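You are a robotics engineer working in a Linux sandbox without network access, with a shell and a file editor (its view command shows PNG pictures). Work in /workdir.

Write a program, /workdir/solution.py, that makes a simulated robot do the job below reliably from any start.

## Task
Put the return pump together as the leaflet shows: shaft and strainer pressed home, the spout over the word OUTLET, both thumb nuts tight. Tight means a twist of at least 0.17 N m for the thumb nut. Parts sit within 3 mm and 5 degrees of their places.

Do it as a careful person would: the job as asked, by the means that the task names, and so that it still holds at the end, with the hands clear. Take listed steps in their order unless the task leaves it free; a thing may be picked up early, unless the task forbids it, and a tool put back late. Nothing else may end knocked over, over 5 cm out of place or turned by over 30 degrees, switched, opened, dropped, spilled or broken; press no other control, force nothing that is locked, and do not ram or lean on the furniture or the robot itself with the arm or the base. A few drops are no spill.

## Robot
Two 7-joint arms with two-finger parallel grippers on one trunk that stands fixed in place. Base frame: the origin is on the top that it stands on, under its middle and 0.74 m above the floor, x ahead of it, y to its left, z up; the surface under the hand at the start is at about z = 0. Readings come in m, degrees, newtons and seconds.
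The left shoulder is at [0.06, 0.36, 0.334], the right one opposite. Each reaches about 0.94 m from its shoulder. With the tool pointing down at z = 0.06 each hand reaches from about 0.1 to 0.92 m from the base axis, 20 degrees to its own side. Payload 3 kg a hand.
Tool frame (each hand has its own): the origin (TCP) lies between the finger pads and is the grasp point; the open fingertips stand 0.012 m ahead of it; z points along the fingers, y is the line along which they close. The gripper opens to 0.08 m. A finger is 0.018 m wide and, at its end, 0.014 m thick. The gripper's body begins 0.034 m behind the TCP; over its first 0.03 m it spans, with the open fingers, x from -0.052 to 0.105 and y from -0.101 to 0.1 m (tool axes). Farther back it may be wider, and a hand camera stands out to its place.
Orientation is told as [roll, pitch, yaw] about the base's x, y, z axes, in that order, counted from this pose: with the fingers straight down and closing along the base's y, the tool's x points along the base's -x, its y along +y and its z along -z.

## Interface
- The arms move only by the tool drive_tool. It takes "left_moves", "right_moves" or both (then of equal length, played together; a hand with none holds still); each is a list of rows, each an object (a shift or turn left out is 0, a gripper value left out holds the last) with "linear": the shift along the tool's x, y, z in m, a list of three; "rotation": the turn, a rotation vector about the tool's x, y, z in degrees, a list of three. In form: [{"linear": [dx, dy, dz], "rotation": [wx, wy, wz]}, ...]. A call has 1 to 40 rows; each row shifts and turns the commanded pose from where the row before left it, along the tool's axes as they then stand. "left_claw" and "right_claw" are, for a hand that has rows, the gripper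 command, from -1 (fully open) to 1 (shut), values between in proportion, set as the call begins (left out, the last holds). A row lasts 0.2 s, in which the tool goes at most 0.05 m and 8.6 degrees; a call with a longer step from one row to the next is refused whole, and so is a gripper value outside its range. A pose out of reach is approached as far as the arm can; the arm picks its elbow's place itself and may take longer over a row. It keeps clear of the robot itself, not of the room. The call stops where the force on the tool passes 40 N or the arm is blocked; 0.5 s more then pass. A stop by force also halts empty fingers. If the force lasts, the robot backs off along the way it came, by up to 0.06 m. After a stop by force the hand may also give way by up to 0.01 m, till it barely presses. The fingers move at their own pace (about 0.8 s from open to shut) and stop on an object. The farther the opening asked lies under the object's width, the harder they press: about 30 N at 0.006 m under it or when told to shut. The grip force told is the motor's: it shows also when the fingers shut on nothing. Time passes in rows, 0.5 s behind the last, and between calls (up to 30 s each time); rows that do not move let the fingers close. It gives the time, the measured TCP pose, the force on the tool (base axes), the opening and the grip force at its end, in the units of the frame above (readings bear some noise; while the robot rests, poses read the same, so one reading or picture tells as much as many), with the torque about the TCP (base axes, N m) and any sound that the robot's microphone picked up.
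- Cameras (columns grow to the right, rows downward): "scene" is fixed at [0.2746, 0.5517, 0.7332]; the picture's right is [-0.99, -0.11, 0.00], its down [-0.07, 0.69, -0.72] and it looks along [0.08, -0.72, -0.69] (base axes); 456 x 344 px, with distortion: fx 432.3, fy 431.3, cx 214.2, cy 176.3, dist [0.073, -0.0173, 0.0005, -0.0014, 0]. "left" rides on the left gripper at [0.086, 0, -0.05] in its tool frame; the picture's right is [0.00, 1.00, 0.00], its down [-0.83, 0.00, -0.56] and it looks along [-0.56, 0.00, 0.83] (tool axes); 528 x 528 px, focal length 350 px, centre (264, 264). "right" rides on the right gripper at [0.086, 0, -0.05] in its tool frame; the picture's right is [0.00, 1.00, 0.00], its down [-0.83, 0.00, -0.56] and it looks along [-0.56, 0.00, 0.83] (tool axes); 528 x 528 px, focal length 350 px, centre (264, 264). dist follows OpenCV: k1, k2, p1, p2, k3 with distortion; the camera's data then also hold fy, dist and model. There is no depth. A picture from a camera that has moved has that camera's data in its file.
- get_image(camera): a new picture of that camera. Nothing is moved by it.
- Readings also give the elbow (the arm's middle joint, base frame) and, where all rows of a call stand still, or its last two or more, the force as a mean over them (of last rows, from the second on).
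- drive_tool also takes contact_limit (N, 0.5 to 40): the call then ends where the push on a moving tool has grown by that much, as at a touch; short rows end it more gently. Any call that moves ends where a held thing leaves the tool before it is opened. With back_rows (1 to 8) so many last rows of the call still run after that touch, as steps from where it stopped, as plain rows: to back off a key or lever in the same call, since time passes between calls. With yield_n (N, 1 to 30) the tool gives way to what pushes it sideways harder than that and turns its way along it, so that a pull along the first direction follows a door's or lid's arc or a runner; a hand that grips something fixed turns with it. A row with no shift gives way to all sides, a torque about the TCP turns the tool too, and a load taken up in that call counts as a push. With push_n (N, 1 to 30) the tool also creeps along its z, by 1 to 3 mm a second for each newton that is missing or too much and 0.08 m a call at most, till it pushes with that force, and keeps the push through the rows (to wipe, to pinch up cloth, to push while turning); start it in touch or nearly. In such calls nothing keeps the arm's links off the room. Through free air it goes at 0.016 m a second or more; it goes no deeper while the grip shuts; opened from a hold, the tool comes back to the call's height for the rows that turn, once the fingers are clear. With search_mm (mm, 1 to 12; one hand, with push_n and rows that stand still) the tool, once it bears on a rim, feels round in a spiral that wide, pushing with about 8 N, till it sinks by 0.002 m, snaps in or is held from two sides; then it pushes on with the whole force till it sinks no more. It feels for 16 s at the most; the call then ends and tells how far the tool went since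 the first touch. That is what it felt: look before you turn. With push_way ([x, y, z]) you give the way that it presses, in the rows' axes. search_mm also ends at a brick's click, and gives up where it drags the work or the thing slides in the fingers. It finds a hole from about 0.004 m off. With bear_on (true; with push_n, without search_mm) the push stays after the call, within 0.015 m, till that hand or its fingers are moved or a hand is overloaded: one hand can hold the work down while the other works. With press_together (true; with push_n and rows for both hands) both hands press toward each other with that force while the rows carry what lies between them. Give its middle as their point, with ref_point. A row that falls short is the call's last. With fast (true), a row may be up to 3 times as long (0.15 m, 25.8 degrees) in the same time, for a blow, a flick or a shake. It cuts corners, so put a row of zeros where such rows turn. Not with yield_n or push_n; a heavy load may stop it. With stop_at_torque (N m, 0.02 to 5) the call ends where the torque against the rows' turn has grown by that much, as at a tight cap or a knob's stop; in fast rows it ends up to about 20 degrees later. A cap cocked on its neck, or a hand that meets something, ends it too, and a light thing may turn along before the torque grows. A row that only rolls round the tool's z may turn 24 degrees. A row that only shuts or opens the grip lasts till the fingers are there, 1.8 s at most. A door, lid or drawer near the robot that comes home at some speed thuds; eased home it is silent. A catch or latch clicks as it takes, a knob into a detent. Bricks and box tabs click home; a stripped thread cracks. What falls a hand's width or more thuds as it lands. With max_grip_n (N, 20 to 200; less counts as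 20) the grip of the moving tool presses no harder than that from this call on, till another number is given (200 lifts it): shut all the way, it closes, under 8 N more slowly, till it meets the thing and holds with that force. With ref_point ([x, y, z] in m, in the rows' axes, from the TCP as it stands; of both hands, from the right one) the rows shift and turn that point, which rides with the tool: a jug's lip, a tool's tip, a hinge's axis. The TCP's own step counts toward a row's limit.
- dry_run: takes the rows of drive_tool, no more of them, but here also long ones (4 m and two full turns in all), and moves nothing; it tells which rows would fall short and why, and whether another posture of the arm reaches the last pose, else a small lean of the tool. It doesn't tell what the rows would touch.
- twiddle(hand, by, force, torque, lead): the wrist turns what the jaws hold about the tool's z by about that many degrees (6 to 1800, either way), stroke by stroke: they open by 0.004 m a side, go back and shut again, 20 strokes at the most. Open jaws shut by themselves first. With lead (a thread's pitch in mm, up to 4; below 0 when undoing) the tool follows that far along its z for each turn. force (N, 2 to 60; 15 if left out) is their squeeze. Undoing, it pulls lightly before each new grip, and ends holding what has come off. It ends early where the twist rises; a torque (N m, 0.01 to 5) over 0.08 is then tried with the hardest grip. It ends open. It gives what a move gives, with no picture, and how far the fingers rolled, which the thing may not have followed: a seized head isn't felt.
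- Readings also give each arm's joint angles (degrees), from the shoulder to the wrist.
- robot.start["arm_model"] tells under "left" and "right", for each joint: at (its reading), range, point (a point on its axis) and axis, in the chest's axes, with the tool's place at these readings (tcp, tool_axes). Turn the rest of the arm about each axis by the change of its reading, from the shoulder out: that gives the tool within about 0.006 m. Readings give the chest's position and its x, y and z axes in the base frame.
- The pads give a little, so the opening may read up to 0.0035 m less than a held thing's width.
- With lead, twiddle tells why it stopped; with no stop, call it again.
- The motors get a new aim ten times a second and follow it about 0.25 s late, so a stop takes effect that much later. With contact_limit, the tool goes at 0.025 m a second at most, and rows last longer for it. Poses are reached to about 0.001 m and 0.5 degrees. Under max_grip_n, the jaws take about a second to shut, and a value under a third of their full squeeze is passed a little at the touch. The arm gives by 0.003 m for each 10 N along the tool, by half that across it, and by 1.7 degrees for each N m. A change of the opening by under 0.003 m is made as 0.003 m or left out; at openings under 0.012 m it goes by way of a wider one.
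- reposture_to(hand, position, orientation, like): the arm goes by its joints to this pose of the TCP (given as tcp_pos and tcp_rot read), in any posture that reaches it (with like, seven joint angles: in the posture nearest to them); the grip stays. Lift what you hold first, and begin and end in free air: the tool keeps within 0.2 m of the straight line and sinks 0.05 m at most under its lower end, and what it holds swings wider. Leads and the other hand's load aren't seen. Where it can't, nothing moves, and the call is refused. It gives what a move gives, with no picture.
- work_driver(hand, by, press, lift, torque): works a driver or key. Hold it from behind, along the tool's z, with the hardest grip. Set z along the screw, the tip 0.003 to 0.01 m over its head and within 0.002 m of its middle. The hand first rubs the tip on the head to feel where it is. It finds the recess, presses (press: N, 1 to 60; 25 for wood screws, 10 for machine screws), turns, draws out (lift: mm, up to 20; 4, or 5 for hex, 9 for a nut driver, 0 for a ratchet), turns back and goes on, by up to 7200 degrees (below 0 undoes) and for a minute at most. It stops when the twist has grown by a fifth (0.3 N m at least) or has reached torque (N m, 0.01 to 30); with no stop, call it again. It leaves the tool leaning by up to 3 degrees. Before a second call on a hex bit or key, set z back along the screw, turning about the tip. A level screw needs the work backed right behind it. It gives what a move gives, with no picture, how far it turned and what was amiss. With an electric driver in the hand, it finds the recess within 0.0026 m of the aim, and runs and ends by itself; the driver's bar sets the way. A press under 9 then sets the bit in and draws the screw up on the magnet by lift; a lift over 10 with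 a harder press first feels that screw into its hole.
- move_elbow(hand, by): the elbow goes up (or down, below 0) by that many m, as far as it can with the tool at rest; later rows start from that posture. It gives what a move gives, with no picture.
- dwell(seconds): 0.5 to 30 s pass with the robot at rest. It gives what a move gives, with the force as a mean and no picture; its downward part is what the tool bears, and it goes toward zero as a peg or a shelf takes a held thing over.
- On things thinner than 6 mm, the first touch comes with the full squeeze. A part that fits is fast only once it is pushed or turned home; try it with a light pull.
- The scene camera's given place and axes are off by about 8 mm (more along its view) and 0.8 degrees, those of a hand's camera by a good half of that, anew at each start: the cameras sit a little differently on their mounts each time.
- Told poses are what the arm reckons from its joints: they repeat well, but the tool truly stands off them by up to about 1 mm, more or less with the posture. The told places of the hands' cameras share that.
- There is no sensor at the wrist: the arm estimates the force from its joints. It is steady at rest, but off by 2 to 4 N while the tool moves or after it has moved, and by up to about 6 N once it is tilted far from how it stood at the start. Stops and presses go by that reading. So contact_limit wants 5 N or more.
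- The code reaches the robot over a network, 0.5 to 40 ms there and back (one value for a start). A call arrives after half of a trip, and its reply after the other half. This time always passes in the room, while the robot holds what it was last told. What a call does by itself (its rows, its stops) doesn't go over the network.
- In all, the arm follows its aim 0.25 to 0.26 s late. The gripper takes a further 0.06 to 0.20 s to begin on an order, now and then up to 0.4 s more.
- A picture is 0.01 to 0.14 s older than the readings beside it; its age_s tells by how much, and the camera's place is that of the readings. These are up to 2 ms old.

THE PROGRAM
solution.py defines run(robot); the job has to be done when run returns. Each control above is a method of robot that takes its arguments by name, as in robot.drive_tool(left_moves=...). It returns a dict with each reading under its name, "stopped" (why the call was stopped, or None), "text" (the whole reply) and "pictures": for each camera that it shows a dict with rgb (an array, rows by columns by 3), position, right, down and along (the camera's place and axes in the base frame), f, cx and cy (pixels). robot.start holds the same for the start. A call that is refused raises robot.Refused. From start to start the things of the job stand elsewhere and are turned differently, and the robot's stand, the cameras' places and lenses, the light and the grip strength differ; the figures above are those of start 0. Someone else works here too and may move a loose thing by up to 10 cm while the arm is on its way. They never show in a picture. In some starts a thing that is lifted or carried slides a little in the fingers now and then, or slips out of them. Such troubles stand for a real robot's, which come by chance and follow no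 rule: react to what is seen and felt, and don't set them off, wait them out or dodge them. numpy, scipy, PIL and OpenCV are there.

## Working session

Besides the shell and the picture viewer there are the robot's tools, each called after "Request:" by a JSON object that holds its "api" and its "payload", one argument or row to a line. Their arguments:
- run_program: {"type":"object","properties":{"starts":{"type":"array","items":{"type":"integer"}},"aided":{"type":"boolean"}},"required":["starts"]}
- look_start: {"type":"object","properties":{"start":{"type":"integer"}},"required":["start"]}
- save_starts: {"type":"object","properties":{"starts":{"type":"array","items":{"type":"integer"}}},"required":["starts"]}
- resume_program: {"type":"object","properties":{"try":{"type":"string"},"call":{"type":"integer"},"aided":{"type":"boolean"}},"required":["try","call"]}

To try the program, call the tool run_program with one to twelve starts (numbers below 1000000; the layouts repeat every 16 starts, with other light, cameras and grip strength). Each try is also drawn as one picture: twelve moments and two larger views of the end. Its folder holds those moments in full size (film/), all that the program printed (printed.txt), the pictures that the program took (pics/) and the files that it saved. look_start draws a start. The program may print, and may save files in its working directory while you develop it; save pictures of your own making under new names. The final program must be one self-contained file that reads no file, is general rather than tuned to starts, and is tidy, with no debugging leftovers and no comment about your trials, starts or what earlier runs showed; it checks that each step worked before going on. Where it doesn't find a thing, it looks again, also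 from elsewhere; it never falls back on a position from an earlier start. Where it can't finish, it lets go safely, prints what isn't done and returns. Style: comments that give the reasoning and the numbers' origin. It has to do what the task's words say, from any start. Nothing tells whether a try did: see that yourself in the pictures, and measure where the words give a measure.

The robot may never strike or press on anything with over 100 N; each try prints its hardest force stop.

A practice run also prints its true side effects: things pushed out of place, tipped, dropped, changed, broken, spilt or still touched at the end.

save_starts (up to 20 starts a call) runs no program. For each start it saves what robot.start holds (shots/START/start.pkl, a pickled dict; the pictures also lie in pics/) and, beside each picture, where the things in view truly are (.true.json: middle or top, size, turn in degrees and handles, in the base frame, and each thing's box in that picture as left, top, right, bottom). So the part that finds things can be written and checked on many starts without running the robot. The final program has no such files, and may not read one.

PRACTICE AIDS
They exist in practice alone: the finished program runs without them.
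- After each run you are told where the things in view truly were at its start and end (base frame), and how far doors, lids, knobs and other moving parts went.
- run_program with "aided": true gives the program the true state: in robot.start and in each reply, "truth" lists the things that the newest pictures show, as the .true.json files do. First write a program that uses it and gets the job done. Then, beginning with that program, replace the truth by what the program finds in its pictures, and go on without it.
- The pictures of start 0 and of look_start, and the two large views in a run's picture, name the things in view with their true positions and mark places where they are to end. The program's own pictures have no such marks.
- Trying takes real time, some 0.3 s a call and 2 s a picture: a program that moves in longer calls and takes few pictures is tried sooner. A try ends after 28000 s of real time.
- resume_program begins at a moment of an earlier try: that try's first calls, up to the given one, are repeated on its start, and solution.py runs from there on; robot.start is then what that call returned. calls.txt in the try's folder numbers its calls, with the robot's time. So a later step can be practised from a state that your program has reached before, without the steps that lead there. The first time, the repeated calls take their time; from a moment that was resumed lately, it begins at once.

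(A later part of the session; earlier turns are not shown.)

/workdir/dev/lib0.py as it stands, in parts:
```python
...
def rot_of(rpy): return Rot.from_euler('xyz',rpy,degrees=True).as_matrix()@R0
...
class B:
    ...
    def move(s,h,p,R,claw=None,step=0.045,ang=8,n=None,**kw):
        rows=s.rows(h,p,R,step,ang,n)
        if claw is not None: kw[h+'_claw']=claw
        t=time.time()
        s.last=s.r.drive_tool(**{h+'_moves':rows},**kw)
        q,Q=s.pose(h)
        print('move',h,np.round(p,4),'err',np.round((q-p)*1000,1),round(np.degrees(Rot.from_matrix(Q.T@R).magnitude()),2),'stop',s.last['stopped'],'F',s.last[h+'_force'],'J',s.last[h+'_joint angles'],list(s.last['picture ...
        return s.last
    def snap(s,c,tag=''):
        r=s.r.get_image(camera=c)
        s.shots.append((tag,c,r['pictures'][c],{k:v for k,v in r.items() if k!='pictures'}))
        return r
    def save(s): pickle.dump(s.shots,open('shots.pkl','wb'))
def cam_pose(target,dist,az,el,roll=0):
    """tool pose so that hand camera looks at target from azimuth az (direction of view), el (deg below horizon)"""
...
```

Request:
{"api": "run_program", "payload": {
  "starts": [0],
  "aided": true
}}

```text
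start 0: the program ran to its end; ended at 10 s after 11 calls; force stops 0; side effects: none; picture: runs/002_start0/film.png
truly, at the start (base frame, m): impeller middle [0.296, 0.044, 0.033], turned -42.0 degrees; orange seal ring middle [0.145, 0.077, 0.021], turned -74.0 degrees; blue pump cover middle [0.142, -0.193, 0.021], turned 61.0 degrees; ceramic shaft middle [0.119, 0.166, 0.051], turned -74.0 degrees; thumb nut middle [0.285, -0.353, 0.013], turned 62.0 degrees; thumb nut middle [0.237, -0.427, 0.013], turned 158.0 degrees; intake strainer middle [0.447, -0.345, 0.018], turned 138.0 degrees; leaflet middle [0.577, -0.037, 0.133], turned -106.0 degrees
truly, at the end (base frame, m): impeller middle [0.296, 0.044, 0.033], turned -42.0 degrees; orange seal ring middle [0.145, 0.077, 0.021], turned -74.0 degrees; blue pump cover middle [0.142, -0.193, 0.021], turned 61.0 degrees; ceramic shaft middle [0.119, 0.166, 0.051], turned -74.0 degrees; thumb nut middle [0.285, -0.353, 0.013], turned 62.0 degrees; thumb nut middle [0.237, -0.427, 0.013], turned 158.0 degrees; intake strainer middle [0.447, -0.345, 0.018], turned 138.0 degrees; leaflet middle [0.577, -0.037, 0.133], turned -106.0 degrees; pump parts holder middle [0.135, 0.11, 0.014], turned -74.0 degrees
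/workdir/runs/002_start0 ['.link', 'solution.py', 'printed.txt', 'pics'] True
['Refused', 'start']
move left [0.38 0.   0.36] err [ 0.8 -1.1 -0.1] 0.0 stop None F [0.4, -0.4, 0.1] J [42.2, -12.3, 5.8, 128.1, 1.4, 64.2, 47.3] [] 1.5
move left [0.4032 0.0128 0.3544] err [-0.  1. -0.] 0.28 stop None F [-0.3, -0.4, -1.0] J [41.8, -16.1, 4.7, 135.5, -5.3, 51.3, 33.6] [] 1.2
time: 4.2
left_tcp_pos: [0.4032, 0.0138, 0.3544]
left_tcp_rot: [-0.1, -10.9, -15.8]
left_force: [-0.3, -0.4, -1.0]
left_torque: [0.08, -0.12, -0.01]
left_finger_gap: 0.08
left_grasp_force: 0.0
left_joint angles: [41.8, -16.1, 4.7, 135.5, -5.3, 51.3, 33.6]
left_elbow: [0.0491, 0.3609, 0.6598]
right_tcp_pos: [0.4346, -0.4999, 0.2882]
right_tcp_rot: [0.0, 0.0, 0.0]
right_force: [0.7, 1.5, 1.1]
right_torque: [-0.15, -0.02, -0.02]
right_finger_gap: 0.08
right_grasp_force: 0.0
right_joint angles: [-21.7, -22.7, 1.2, 149.2, 0.6, 53.5, -21.0]
right_elbow: [0.0179, -0.3409, 0.6571]
left joints allow a turn about the tool's z of: [250.0, -90.0]
chest position: [0.0, 0.0, 0.3339]
chest axes: [[1.0, 0.0, 0.0], [0.0, 1.0, 0.0], [0.0, 0.0, 1.0]]
taken dict_keys(['stopped', 'text', 'taken', 'truth', 'pictures'])
move left [0.555  0.0733 0.293 ] err [-0.2  0.2 -1. ] 0.51 stop None F [0.5, 0.3, -0.1] J [33.9, 0.4, -3.2, 128.9, -6.4, 36.0, 19.1] [] 0.9
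move left [ 0.4999 -0.1189  0.293 ] err [-0.3 -0.9  0.4] 0.26 stop None F [-0.1, -0.2, 1.2] J [44.3, 13.7, 5.0, 110.4, -14.5, 43.6, 42.6] [] 1.0
move left [ 0.447  -0.1038  0.21  ] err [ 0.1 -0.3 -0.6] 0.35 stop None F [0.1, 0.3, 0.0] J [49.8, 13.7, 1.3, 124.0, -18.8, 30.4, 50.3] [] 0.7
move left [0.5022 0.0885 0.21  ] err [1.8 0.8 0.2] 0.4 stop None F [0.5, -0.7, 0.7] J [35.5, 1.0, -4.3, 142.6, -10.3, 21.6, 24.1] [] 1.2
```

```bash
cd /workdir; ls -R runs/002_start0; cat runs/002_start0/calls.txt; cat > dev/mont.py <<'E'
import sys,pickle,numpy as np
from PIL import Image
def mont(ims,cols,out,scale=1,flip=False):
    ims=[Image.fromarray(i) if isinstance(i,np.ndarray) else i for i in ims]
    if flip: ims=[i.rotate(180) for i in ims]
    ims=[i.resize((int(i.width*scale),int(i.height*scale)),Image.LANCZOS) for i in ims]
    w=max(i.width for i in ims);h=max(i.height for i in ims)
    W=Image.new('RGB',(w*cols,h*((len(ims)+cols-1)//cols)))
    for k,i in enumerate(ims): W.paste(i,((k%cols)*w,(k//cols)*h))
    W.save(out)
if __name__=='__main__':
    S=pickle.load(open(sys.argv[1]+'/shots.pkl','rb'))
    idx=eval(sys.argv[2]); 
    mont([S[i][2]['rgb'] for i in idx],int(sys.argv[3]),'/workdir/pics/m.png',float(sys.argv[4]),len(sys.argv)>5)
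E
python3 dev/mont.py runs/002_start0 "[1,2,4,3]" 2 1.7 f
```

```text
runs/002_start0:
calls.txt
film
film.png
pics
printed.txt
shots.pkl
solution.py

runs/002_start0/film:
00_0s.png
01_0s.png
02_0s.png
03_6s.png
04_6s.png
05_6s.png
06_6s.png
07_6s.png
08_6s.png
09_10s.png
10_10s.png
11_10s.png

runs/002_start0/pics:
000_left.json
000_left.png
000_right.json
000_right.png
000_scene.json
000_scene.png
003_left.json
003_left.png
006_left.json
006_left.png
008_left.json
008_left.png
010_left.json
010_left.png
012_left.json
012_left.png
1 2.3 s drive_tool
2 4.2 s drive_tool
3 4.2 s get_image
4 5.6 s drive_tool
5 5.6 s get_image
6 7.2 s drive_tool
7 7.2 s get_image
8 8.3 s drive_tool
9 8.3 s get_image
10 10.0 s drive_tool
11 10.0 s get_image
```

View /workdir/pics/m.png

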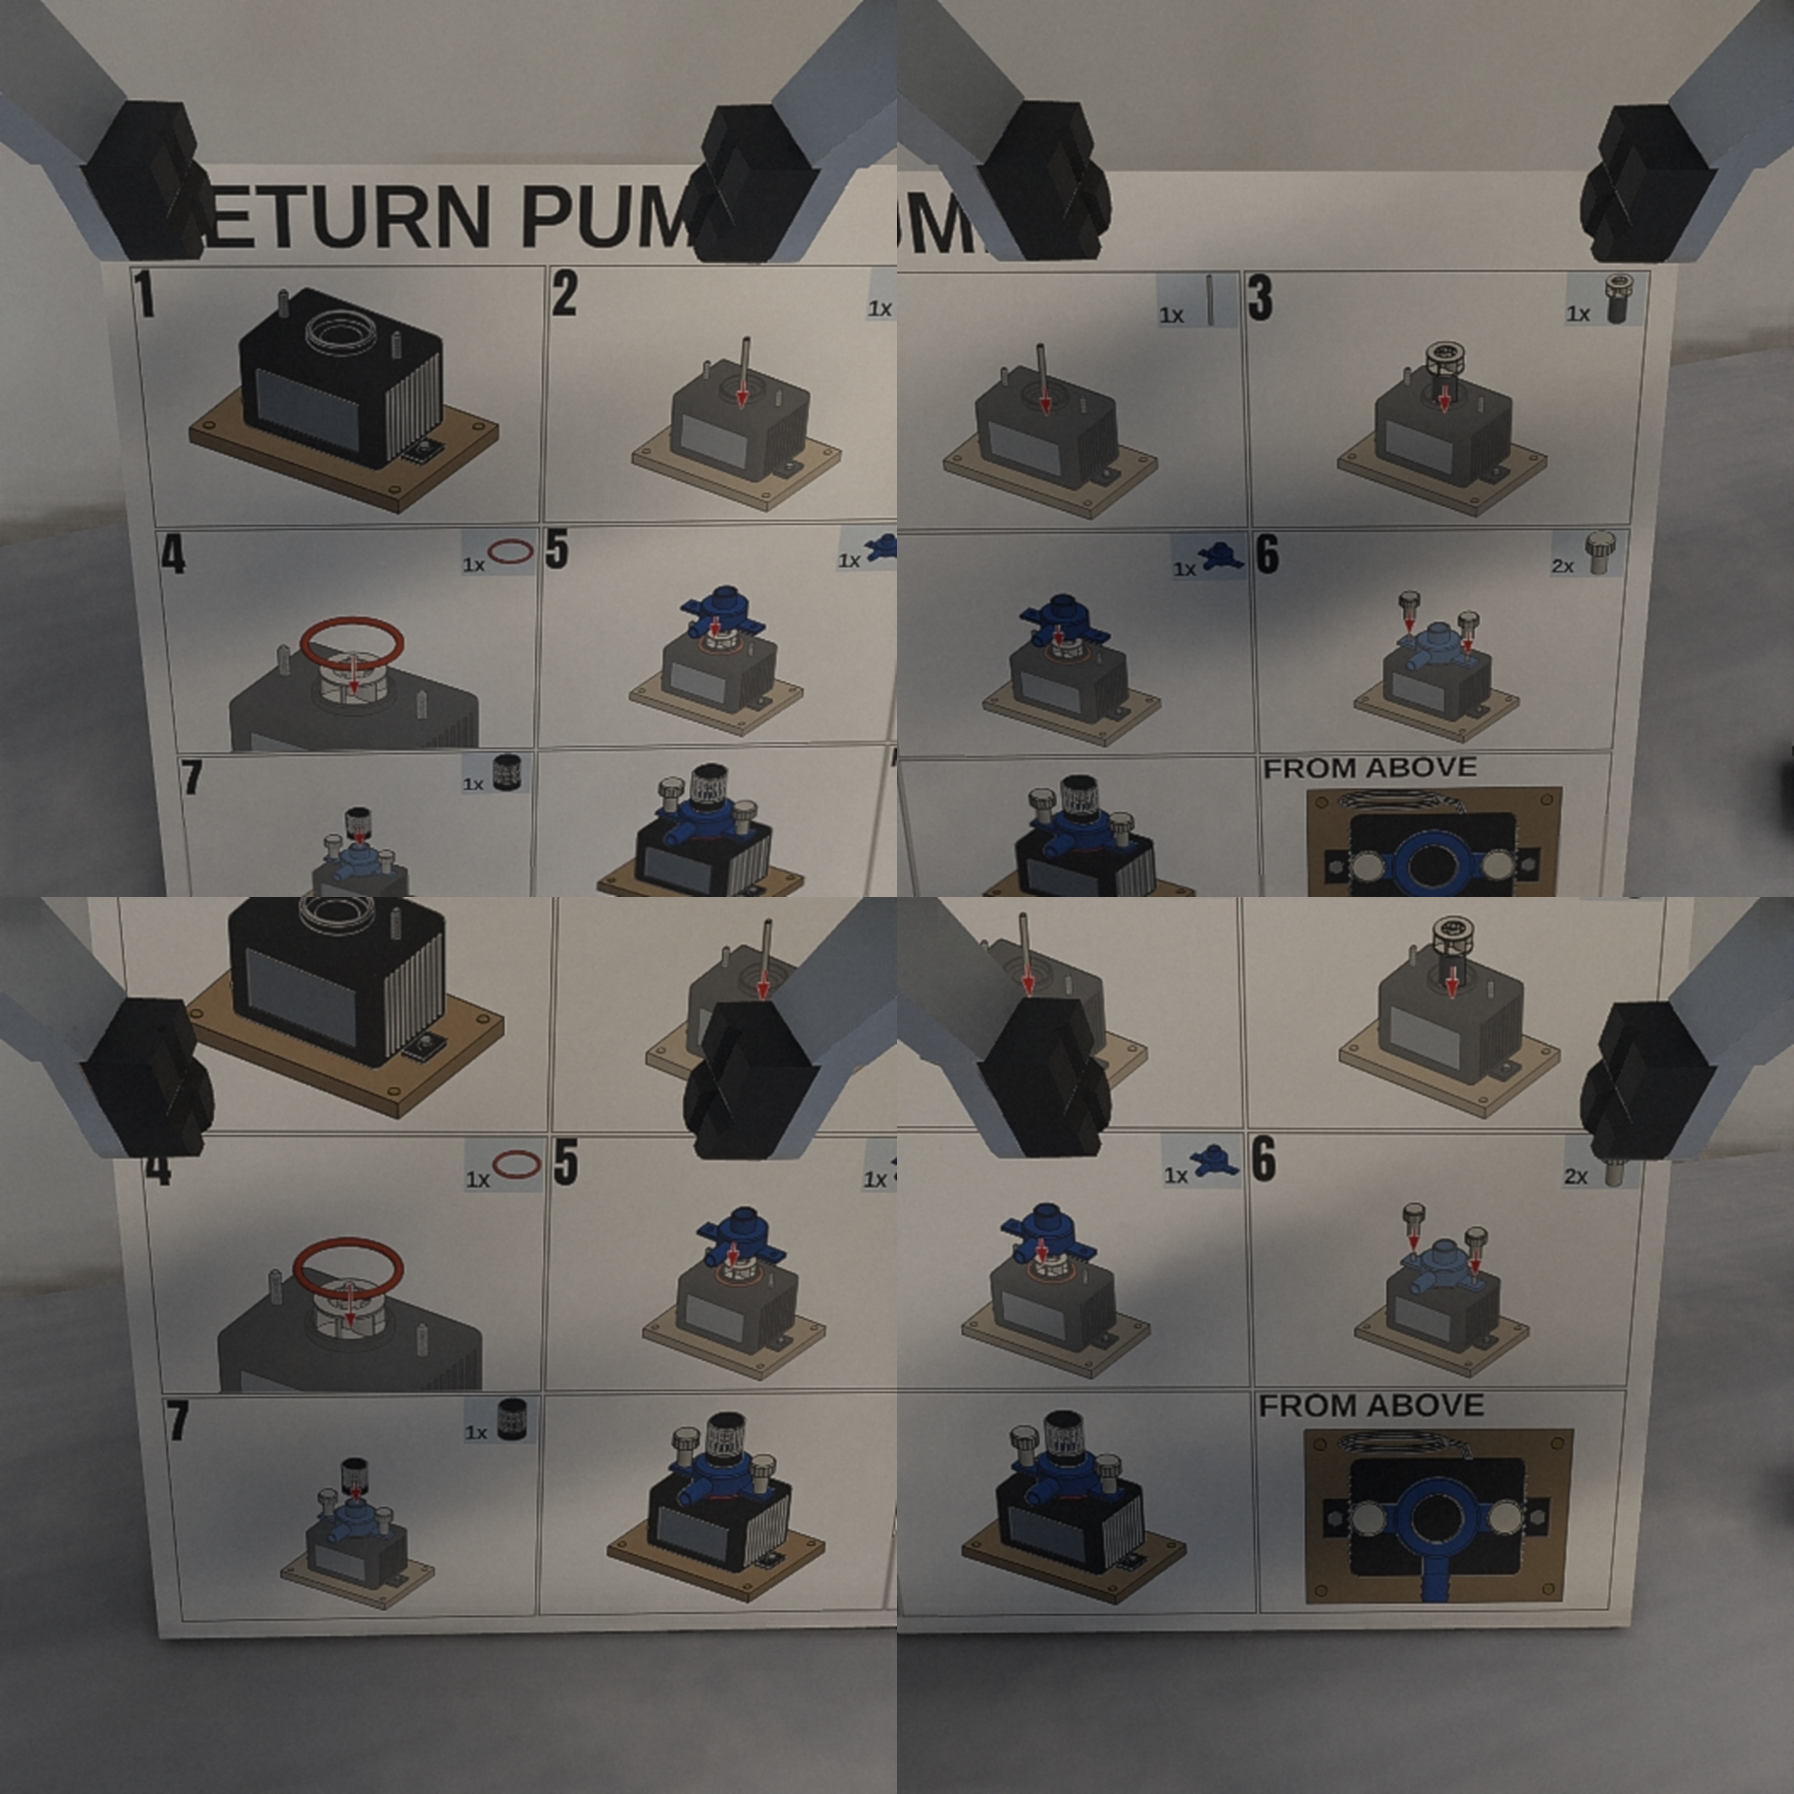

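```bash
cd /workdir; python3 - <<'E'
import pickle,numpy as np
d=pickle.load(open('shots/0/start.pkl','rb'))['pictures']['scene']
for uv,z in [((243,179),0.08),((243,179),0.07),((210,235),0.012),((268,236),0.012)]:
    r=d['along']+d['right']*(uv[0]-d['cx'])/d['f']+d['down']*(uv[1]-d['cy'])/d['f']
    print(d['position']+r*(z-d['position'][2])/r[2])
E
cat dev/lib0.py > solution.py; cat >> solution.py <<'E'
def run(robot):
    b=B(robot)
    def look(h,t,d,az,el,tag):
        p,R=cam_pose(t,d,az,el); b.move(h,p,R); b.snap(h,tag)
    b.move('left',[0.38,0.0,0.36],rot_of([0,0,0]))
    c=[0.28,-0.115,0.08]
    look('left',c,0.3,0,90,'body'); look('left',c,0.17,0,90,'body'); look('left',c,0.17,0,56,'body'); look('left',c,0.17,-90,56,'body');look('left',c,0.17,-90,90,'body');look('left',c,0.2,-90,35,'body'); look('left',c,0.2,-160,56,'body')
    look('left',[0.296,0.044,0.05],0.18,-90,56,'imp');look('left',[0.296,0.044,0.05],0.16,-90,90,'imp'); look('left',[0.296,0.044,0.04],0.2,-90,35,'imp')
    look('left',[0.2,0.1,0.1],0.25,-150,56,'x')
    look('left',[0.145,0.077,0.02],0.18,-170,56,'ring');look('left',[0.145,0.077,0.02],0.2,-170,85,'ring');look('left',[0.13,0.14,0.04],0.22,-170,45,'shaft')
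    b.move('left',[0.38,0.3,0.36],rot_of([0,0,0]))
    b.move('right',[0.35,-0.35,0.3],rot_of([0,0,0]))
    look('right',[0.447,-0.345,0.018],0.15,0,90,'str');look('right',[0.447,-0.345,0.018],0.16,-42,50,'str');look('right',[0.447,-0.345,0.018],0.16,48,56,'str');look('right',[0.447,-0.345,0.018],0.17,138,50,'str')
    look('right',[0.285,-0.353,0.013],0.15,150,90,'nut');look('right',[0.285,-0.353,0.013],0.16,152,56,'nut');look('right',[0.285,-0.353,0.013],0.16,62,50,'nut');look('right',[0.237,-0.427,0.013],0.16,158,50,'nut')
    look('right',[0.2,-0.25,0.1],0.25,150,56,'x')
    look('right',[0.142,-0.193,0.02],0.18,170,90,'cov');look('right',[0.142,-0.193,0.02],0.2,170,56,'cov');look('right',[0.142,-0.193,0.02],0.22,110,56,'cov')
    b.save()
E
```

```text
[ 0.2837036  -0.12566275  0.08      ]
[ 0.28384297 -0.13603266  0.07      ]
[ 0.34416347 -0.01875655  0.012     ]
[ 0.22222099 -0.02903124  0.012     ]
```

Request:
{"api": "run_program", "payload": {
  "starts": [0],
  "aided": true
}}

```text
start 0: the program ran to its end; ended at 54 s after 55 calls; force stops 0; side effects: none; picture: runs/003_start0/film.png
truly, at the start (base frame, m): impeller middle [0.296, 0.044, 0.033], turned -42.0 degrees; orange seal ring middle [0.145, 0.077, 0.021], turned -74.0 degrees; blue pump cover middle [0.142, -0.193, 0.021], turned 61.0 degrees; ceramic shaft middle [0.119, 0.166, 0.051], turned -74.0 degrees; thumb nut middle [0.285, -0.353, 0.013], turned 62.0 degrees; thumb nut middle [0.237, -0.427, 0.013], turned 158.0 degrees; intake strainer middle [0.447, -0.345, 0.018], turned 138.0 degrees; leaflet middle [0.577, -0.037, 0.133], turned -106.0 degrees
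truly, at the end (base frame, m): impeller middle [0.296, 0.044, 0.033], turned -42.0 degrees; orange seal ring middle [0.145, 0.077, 0.021], turned -74.0 degrees; blue pump cover middle [0.142, -0.193, 0.021], turned 61.0 degrees; ceramic shaft middle [0.119, 0.166, 0.051], turned -74.0 degrees; thumb nut middle [0.285, -0.353, 0.013], turned 62.0 degrees; thumb nut middle [0.237, -0.427, 0.013], turned 158.0 degrees; intake strainer middle [0.447, -0.345, 0.018], turned 138.0 degrees; leaflet middle [0.579, -0.035, 0.133], turned -105.0 degrees
eft [0.1597 0.0796 0.1188] err [-0.4 -0.7 -0. ] 0.21 stop None F [-0.8, -0.4, -0.4] J [42.5, -15.9, 36.6, 173.5, 26.6, 21.3, -116.9] [] 1.0
move left [0.1124 0.0712 0.1336] err [-0.2  0.4  0.5] 0.44 stop None F [0.7, -0.1, 0.1] J [29.6, -41.4, 83.1, 170.9, 27.2, 33.4, -90.0] [] 1.0
move left [0.1908 0.1507 0.1624] err [-31.4 -33.2 -10.7] 15.92 stop None F [1.2, -0.3, 0.4] J [15.1, -98.7, 87.6, 173.7, 86.0, 94.4, -149.3] [] 1.2
move left [0.38 0.3  0.36] err [ 1.2  1.5 -0.6] 0.65 stop None F [1.3, -1.0, 1.4] J [-53.3, -66.9, 47.4, 148.4, 42.3, 89.9, -30.3] [] 3.4
move right [ 0.35 -0.35  0.3 ] err [-0.8 -0.1  0. ] 0.1 stop None F [1.5, 1.0, 0.1] J [-9.7, -48.5, 11.7, 164.5, 9.6, 63.7, -6.2] [] 1.1
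move right [ 0.4899 -0.345   0.0782] err [ 0.7  0.8 -1.2] 0.42 stop None F [1.7, 0.3, 1.4] J [-12.9, 25.8, 14.5, 124.2, -5.3, 65.5, 5.7] [] 1.2
move right [ 0.4379 -0.3368  0.0994] err [-0.9  0.1  1.1] 0.63 stop None F [-0.3, 2.9, 0.4] J [-6.8, 1.7, 8.0, 162.1, -20.7, 12.3, 63.5] [] 1.5
move right [ 0.4445 -0.3478  0.1002] err [ 0.2 -0.  -0.2] 0.43 stop None F [2.2, 1.4, 0.0] J [-12.8, 3.0, 14.1, 158.5, -2.3, 19.2, -44.6] [] 2.1
move right [ 0.4609 -0.3575  0.107 ] err [0.2 0.3 0.3] 0.48 stop None F [2.2, 1.0, 0.4] J [-19.4, 4.4, 18.9, 153.4, 4.6, 26.6, -143.0] [] 2.0
move right [ 0.2479 -0.3316  0.0732] err [49.4 -6.3  7.6] 9.54 stop None F [1.5, 0.2, -1.5] J [-27.2, -8.3, 29.3, 173.8, -127.9, 12.5, -17.6] [] 2.2
move right [ 0.2883 -0.3547  0.0952] err [ 3.9  8.8 -7.3] 12.84 stop None F [1.5, 2.7, -0.2] J [-50.3, -8.5, 38.0, 173.8, -111.7, -1.6, -49.9] [] 1.3
move right [ 0.2792 -0.3639  0.0944] err [12.9 17.9 -6.6] 88.21 stop None F [1.7, 2.0, 2.0] J [-50.7, -8.8, 38.3, 174.1, -110.2, -1.6, -50.3] [] 0.6
move right [ 0.2484 -0.4316  0.0944] err [43.8 85.6 -6.5] 20.83 stop None F [1.8, 2.1, 2.1] J [-50.7, -8.8, 38.3, 174.1, -110.2, -1.6, -50.3] [] 0.5
move right [ 0.2468 -0.277   0.2568] err [  45.4  -69.  -168.9] 12.69 stop None F [1.9, 2.0, 2.1] J [-50.7, -8.8, 38.3, 174.1, -110.2, -1.6, -50.3] [] 0.5
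move right [ 0.0998 -0.1856  0.1102] err [ 185.5 -154.3  -21.1] 28.8 stop None F [0.7, -0.2, 1.7] J [-45.7, -9.6, 35.9, 174.1, -116.7, -1.4, -42.1] [] 0.6
move right [ 0.1677 -0.1975  0.1354] err [ 117.5 -142.5  -46.5] 24.49 stop None F [0.7, -0.2, 1.4] J [-45.8, -9.6, 36.0, 174.1, -116.5, -1.4, -42.3] [] 0.7
move right [ 0.1547 -0.228   0.152 ] err [ 130.5 -112.   -63.1] 41.61 stop None F [0.7, -0.1, 1.4] J [-45.8, -9.6, 36.0, 174.1, -116.5, -1.4, -42.3] [] 0.6
```

```bash
cd /workdir; head -15 runs/003_start0/printed.txt | cut -c1-200; python3 dev/mont.py runs/003_start0 "[0,1,2,3,5,6,7,8,9]" 3 1.1 f
```

```text
move left [0.38 0.   0.36] err [-0.1 -0.3 -0.6] 0.1 stop None F [0.1, -1.1, 0.6] J [42.2, -12.5, 5.8, 128.5, 1.4, 63.9, 47.3] [] 1.2
move left [ 0.3229 -0.115   0.2902] err [-0.1  0.1  0.9] 0.25 stop None F [0.9, -1.2, -0.6] J [44.2, 13.8, 8.3, 106.9, 24.8, 82.5, 44.0] [] 1.3
move left [ 0.3229 -0.115   0.1602] err [0.1 0.  0.1] 0.2 stop None F [0.5, -0.7, 1.0] J [44.4, 24.3, 9.0, 112.0, 25.3, 68.0, 38.8] [] 0.8
move left [ 0.2707 -0.115   0.1705] err [ 0.2  0.8 -0.3] 0.22 stop None F [-0.3, -0.1, 0.2] J [59.1, 9.5, 6.8, 133.2, -1.5, 37.7, 67.2] [] 1.2
move left [ 0.28   -0.1057  0.1705] err [-0.4 -0.8 -0.4] 0.41 stop None F [-0.1, -0.7, 0.4] J [48.9, 9.3, 15.8, 133.8, -4.2, 37.6, -22.6] [] 2.0
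move left [ 0.28   -0.1579  0.1602] err [1.  0.6 0.6] 0.13 stop None F [0.8, 1.0, 0.1] J [57.4, 34.8, 15.9, 93.9, -18.3, 86.5, -10.0] [] 1.4
move left [ 0.28   -0.0493  0.1784] err [-0.2  0.7 -0.2] 0.21 stop None F [0.2, -0.9, 0.4] J [42.5, -2.2, 22.6, 152.7, 42.8, 13.8, -65.2] [] 1.5
move left [ 0.3045 -0.1061  0.1954] err [ 0.5 -0.7  0. ] 0.3 stop None F [-0.1, -1.5, 0.8] J [40.7, 8.3, 21.7, 130.8, -5.1, 41.8, -94.0] [] 1.8
move left [0.296  0.0589 0.1488] err [-1.1  0.4 -0.8] 0.57 stop None F [-0.5, 0.0, 0.9] J [35.5, -7.3, 17.5, 159.5, 4.8, 27.6, -40.9] [] 1.5
move left [0.296  0.0011 0.1202] err [ 0.3 -0.5  0.7] 0.55 stop None F [0.9, 0.5, -0.5] J [40.7, 19.1, 22.2, 127.7, -23.6, 68.7, -11.0] [] 1.0
move left [0.296  0.1097 0.1384] err [-0.2  0.8 -0.8] 0.52 stop None F [0.9, -1.9, -0.1] J [55.0, -11.3, -3.1, 168.7, 65.7, 13.5, -101.6] [] 1.5
move left [0.2468 0.127  0.2568] err [ 0.2 -1.1  0.4] 0.46 stop None F [0.8, -0.8, 0.2] J [43.0, -41.5, 9.5, 167.4, 7.2, 54.2, -103.9] [] 1.5
move left [0.1597 0.0796 0.1188] err [-0.4 -0.7 -0. ] 0.21 stop None F [-0.8, -0.4, -0.4] J [42.5, -15.9, 36.6, 173.5, 26.6, 21.3, -116.9] [] 1.0
move left [0.1124 0.0712 0.1336] err [-0.2  0.4  0.5] 0.44 stop None F [0.7, -0.1, 0.1] J [29.6, -41.4, 83.1, 170.9, 27.2, 33.4, -90.0] [] 1.0
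move left [0.1908 0.1507 0.1624] err [-31.4 -33.2 -10.7] 15.92 stop None F [1.2, -0.3, 0.4] J [15.1, -98.7, 87.6, 173.7, 86.0, 94.4, -149.3] [] 1.2
```

View /workdir/pics/m.png

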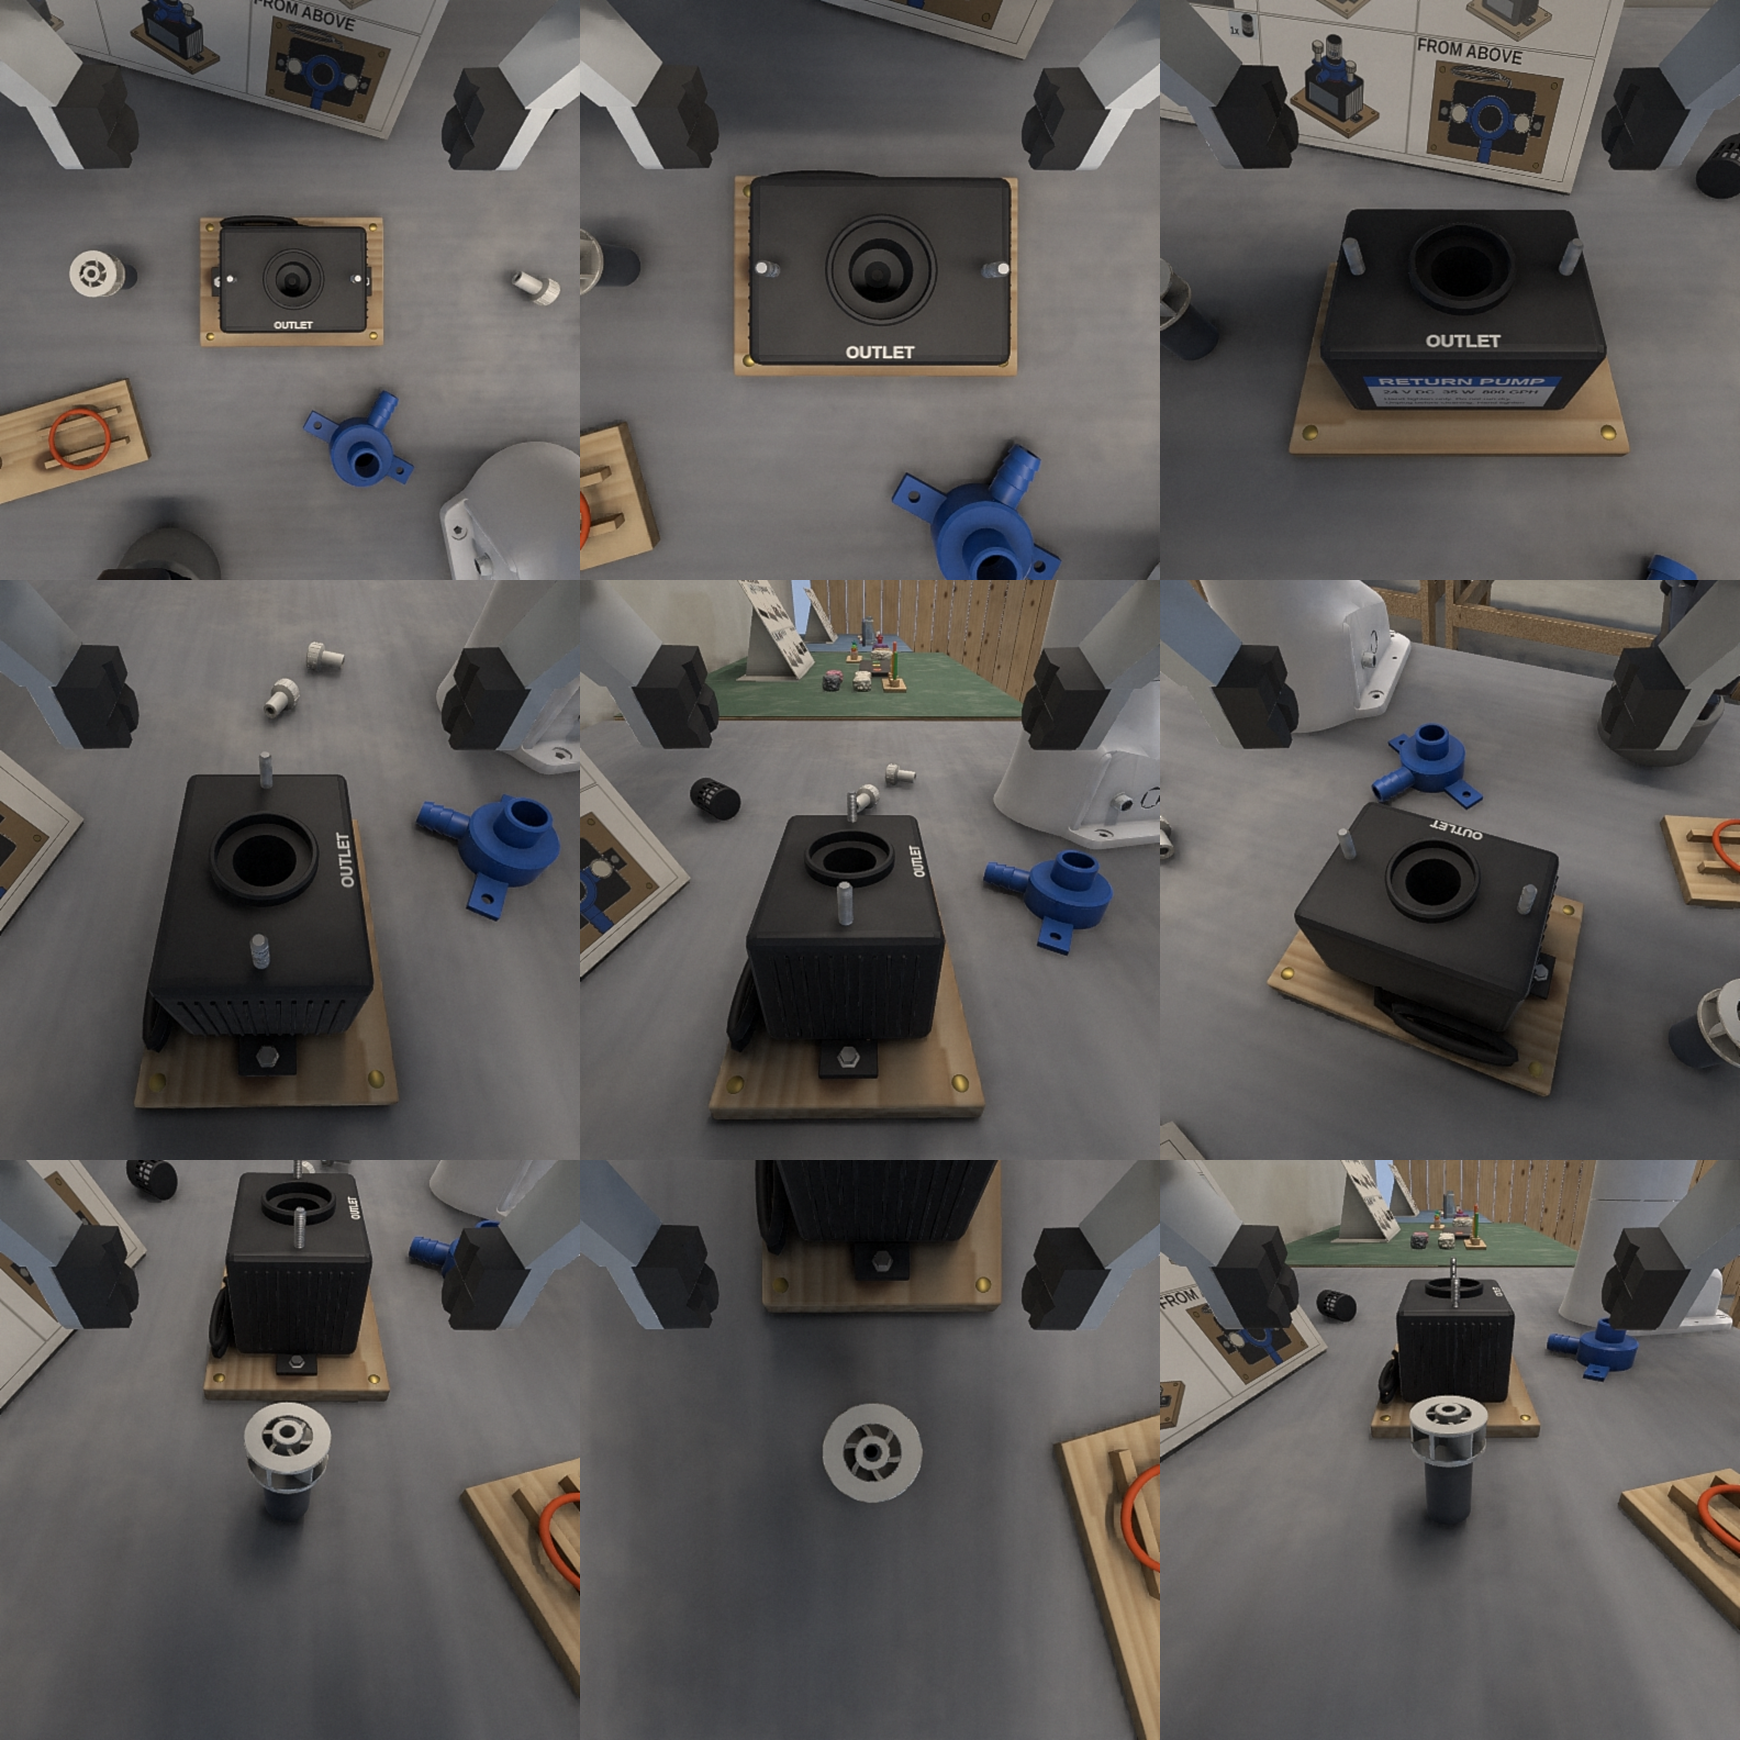

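```bash
cd /workdir; python3 - <<'E'
import sys; sys.path.insert(0,'dev')
from mont import *
S=pickle.load(open('runs/003_start0/shots.pkl','rb'))
ims=[S[i][2]['rgb'][114:414,114:414] for i in [11,12,13,14,15,16,17,18,19]]
mont(ims,3,'pics/m.png',1.7,True)
E
```

```text
(no output)
```

View /workdir/pics/m.png

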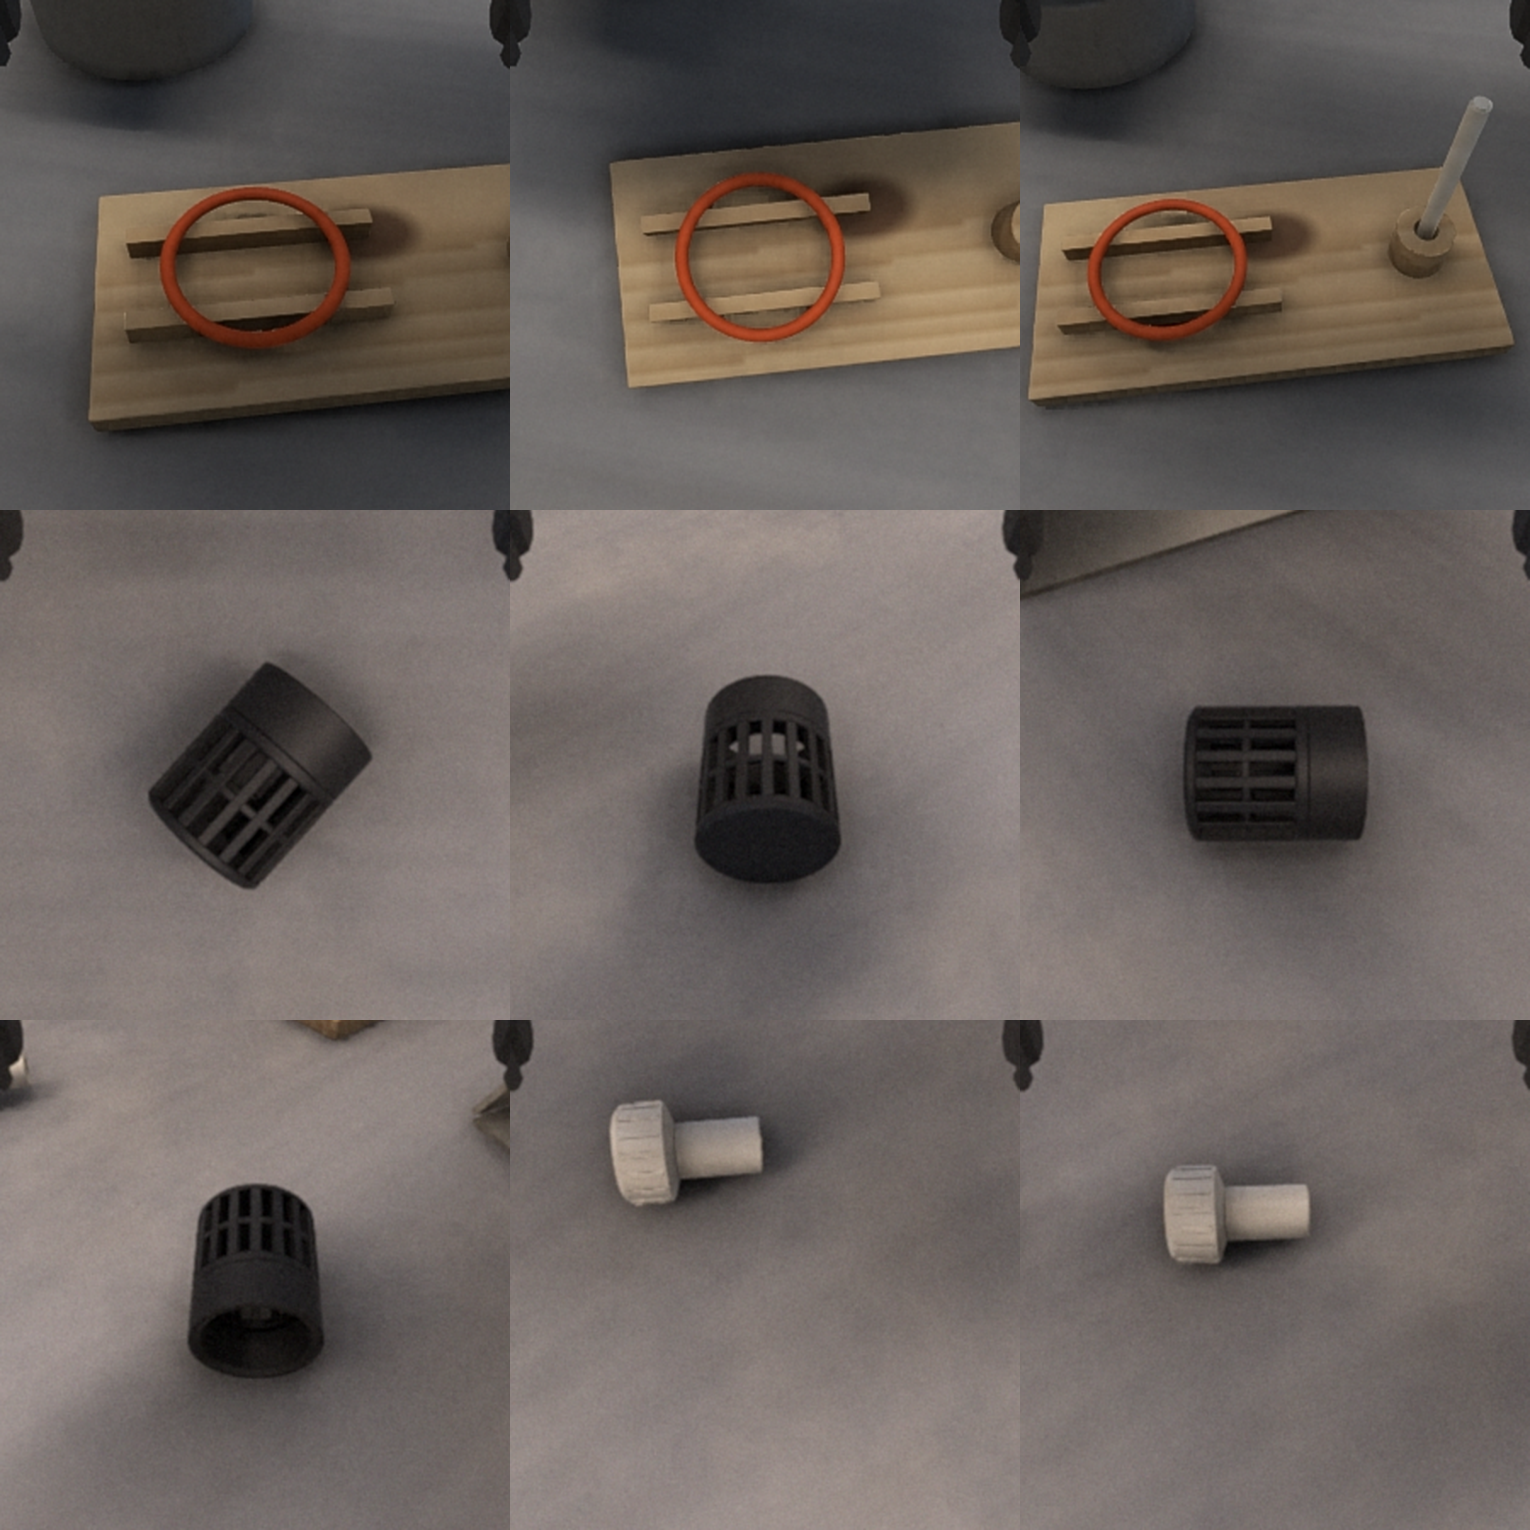

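```bash
cd /workdir; ls -l --time-style=full-iso runs/003_start0/ runs/003_start0/pics | awk '{print $7,$9}' | sed -n '1,12p;60,80p'; cat > dev/ba.py <<'E'
import numpy as np,cv2,pickle,sys
from scipy.spatial.transform import Rotation as Rot
from scipy.optimize import least_squares
def camRt(p): return np.c_[p['right'],p['down'],p['along']],np.array(p['position'])
def feats(p):
    g=cv2.cvtColor(p['rgb'],cv2.COLOR_RGB2GRAY)
    g=(255*(g/255.)**0.6).astype(np.uint8)
    m=np.full(g.shape,255,np.uint8); m[360:,:140]=0; m[360:,390:]=0
    k,d=cv2.SIFT_create(contrastThreshold=0.02,enable_precise_upscale=True).detectAndCompute(g,m)
    return np.array([q.pt for q in k]),d
def rays(p,uv,x):
    R,t=camRt(p); R2=R@Rot.from_rotvec(x[3:6]).as_matrix(); t2=t+R@x[:3]
    f=p['f']*(1+x[6]); d=np.c_[(uv[:,0]+0.5-p['cx'])/f,(uv[:,1]+0.5-p['cy'])/f,np.ones(len(uv))]
    d=d@R2.T
    return t2,d/np.linalg.norm(d,axis=1)[:,None]
def pair_res(pa,pb,ua,ub,x):
    ta,da=rays(pa,ua,x);tb,db=rays(pb,ub,x)
    n=np.cross(da,db);nn=np.linalg.norm(n,axis=1)
    gap=n@(tb-ta)/nn
    sa=np.einsum('ij,ij->i',np.cross(tb-ta,db),n)/nn**2; sb=np.einsum('ij,ij->i',np.cross(tb-ta,da),n)/nn**2
    return gap*350/np.hypot(sa,sb),ta+da*sa[:,None],sa,sb
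def calib(P,fitf=False):
    F=[feats(p) for p in P]; M=[]
    for i in range(len(P)):
        for j in range(i):
            mm=cv2.BFMatcher().knnMatch(F[i][1],F[j][1],k=2)
            g=[(a.queryIdx,a.trainIdx) for a,b in mm if a.distance<0.7*b.distance]
            if not g: continue
            g=np.array(g);ua=F[i][0][g[:,0]];ub=F[j][0][g[:,1]]
            r,X,sa,sb=pair_res(P[i],P[j],ua,ub,np.zeros(7))
            ok=(abs(r)<14)&(sa>0.05)&(sb>0.05)&(X[:,2]>-0.03)&(X[:,2]<0.3)&(sa<0.8)
            if ok.sum()>=3: M.append((i,j,ua[ok],ub[ok]))
    def res(x): return np.concatenate([pair_res(P[i],P[j],a,b,x)[0] for i,j,a,b in M]+[x[:3]/0.01,x[3:6]/0.02,[x[6]*(10 if fitf else 1e5)]])
    x=np.zeros(7)
    for s in (3,1,0.5):
        o=least_squares(res,x,loss='cauchy',f_scale=s,x_scale=[.001]*7);x=o.x
    r=res(x); print(len(r),'med',np.median(abs(r)),np.round(x[:3]*1000,2),np.round(np.degrees(x[3:6]),3),x[6], 'sd',np.round(np.sqrt(np.diag(np.linalg.inv(o.jac.T@o.jac)))*0.5*1000,2))
    return x,M
if __name__=='__main__':
    S=pickle.load(open('runs/003_start0/shots.pkl','rb'))
    for h in ('left','right'):
        P=[s[2] for s in S if s[1]==h][:14 if h=='left' else 6]
        x,M=calib(P,True); x,M=calib(P); np.save(f'dev/x0_{h}.npy',x)
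        print([(i,j,len(a),round(np.median(pair_res(P[i],P[j],a,b,x)[0]),2)) for i,j,a,b in M if len(a)>12])
    for s in S[:4]:
        p=s[2]; print(p['position'],p['along'],p['age_s'])
E
python3 dev/ba.py
```

```text
 
 
00:00:00.000000000 calls.txt
09:30:19.645176523 film
00:00:00.000000000 film.png
09:30:06.760888579 pics
09:30:06.309809977 printed.txt
09:30:06.801175981 shots.pkl
09:29:11.079446703 solution.py
 
 
 
00:00:00.000000000 053_right.png
00:00:00.000000000 055_right.json
00:00:00.000000000 055_right.png
00:00:00.000000000 057_right.json
00:00:00.000000000 057_right.png
00:00:00.000000000 059_right.json
00:00:00.000000000 059_right.png
00:00:00.000000000 061_right.json
00:00:00.000000000 061_right.png
00:00:00.000000000 063_right.json
00:00:00.000000000 063_right.png
568 med 0.3175506046196035 [0.76 1.55 2.56] [-0.092 -0.487  0.014] -0.003359323664067083 sd [0.11 0.14 0.67 0.69 0.54 0.55 2.5 ]
568 med 0.32375982659074326 [0.74 1.52 1.7 ] [-0.104 -0.478  0.009] -1.2152539400035683e-08 sd [0.11 0.14 0.21 0.69 0.55 0.55 0.01]
[(1, 0, 17, np.float64(-0.21)), (2, 0, 61, np.float64(0.02)), (2, 1, 31, np.float64(-0.15)), (3, 1, 21, np.float64(-0.16)), (4, 2, 25, np.float64(-0.05)), (4, 3, 14, np.float64(-0.45)), (5, 2, 13, np.float64(0.32)), (5, 3, 35, np.float64(0.12)), (6, 1, 17, np.float64(-0.39)), (7, 5, 17, np.float64(-0.31)), (8, 7, 14, np.float64(-0.05)), (9, 2, 13, np.float64(0.72)), (9, 5, 13, np.float64(0.28)), (9, 7, 20, np.float64(0.56)), (10, 3, 13, np.float64(-0.07)), (10, 5, 20, np.float64(-0.04)), (10, 7, 27, np.float64(-0.14)), (13, 10, 17, np.float64(-0.06)), (13, 11, 23, np.float64(-0.12))]
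40 med 0.536662038894924 [  0.3   -0.13 -20.84] [-0.935  0.096  0.268] 0.18266014593216828 sd [ 1.63  1.63  6.02 10.62  9.72  8.73 50.26]
40 med 0.48508568475903713 [0.9  2.71 1.65] [ 0.008 -0.124  1.491] 6.737902582426447e-10 sd [1.41 0.89 0.88 7.2  9.63 6.66 0.01]
[]
[ 0.28   -0.1146  0.3807] [ 3.e-04 -2.e-03 -1.e+00] 0.026
[ 0.2802 -0.1151  0.2504] [-0.0024  0.0024 -1.    ] 0.045
[ 0.1852 -0.1145  0.2208] [ 0.5589  0.0042 -0.8292] 0.031
[ 0.2803 -0.0205  0.2205] [-0.004  -0.5574 -0.8303] 0.049
```

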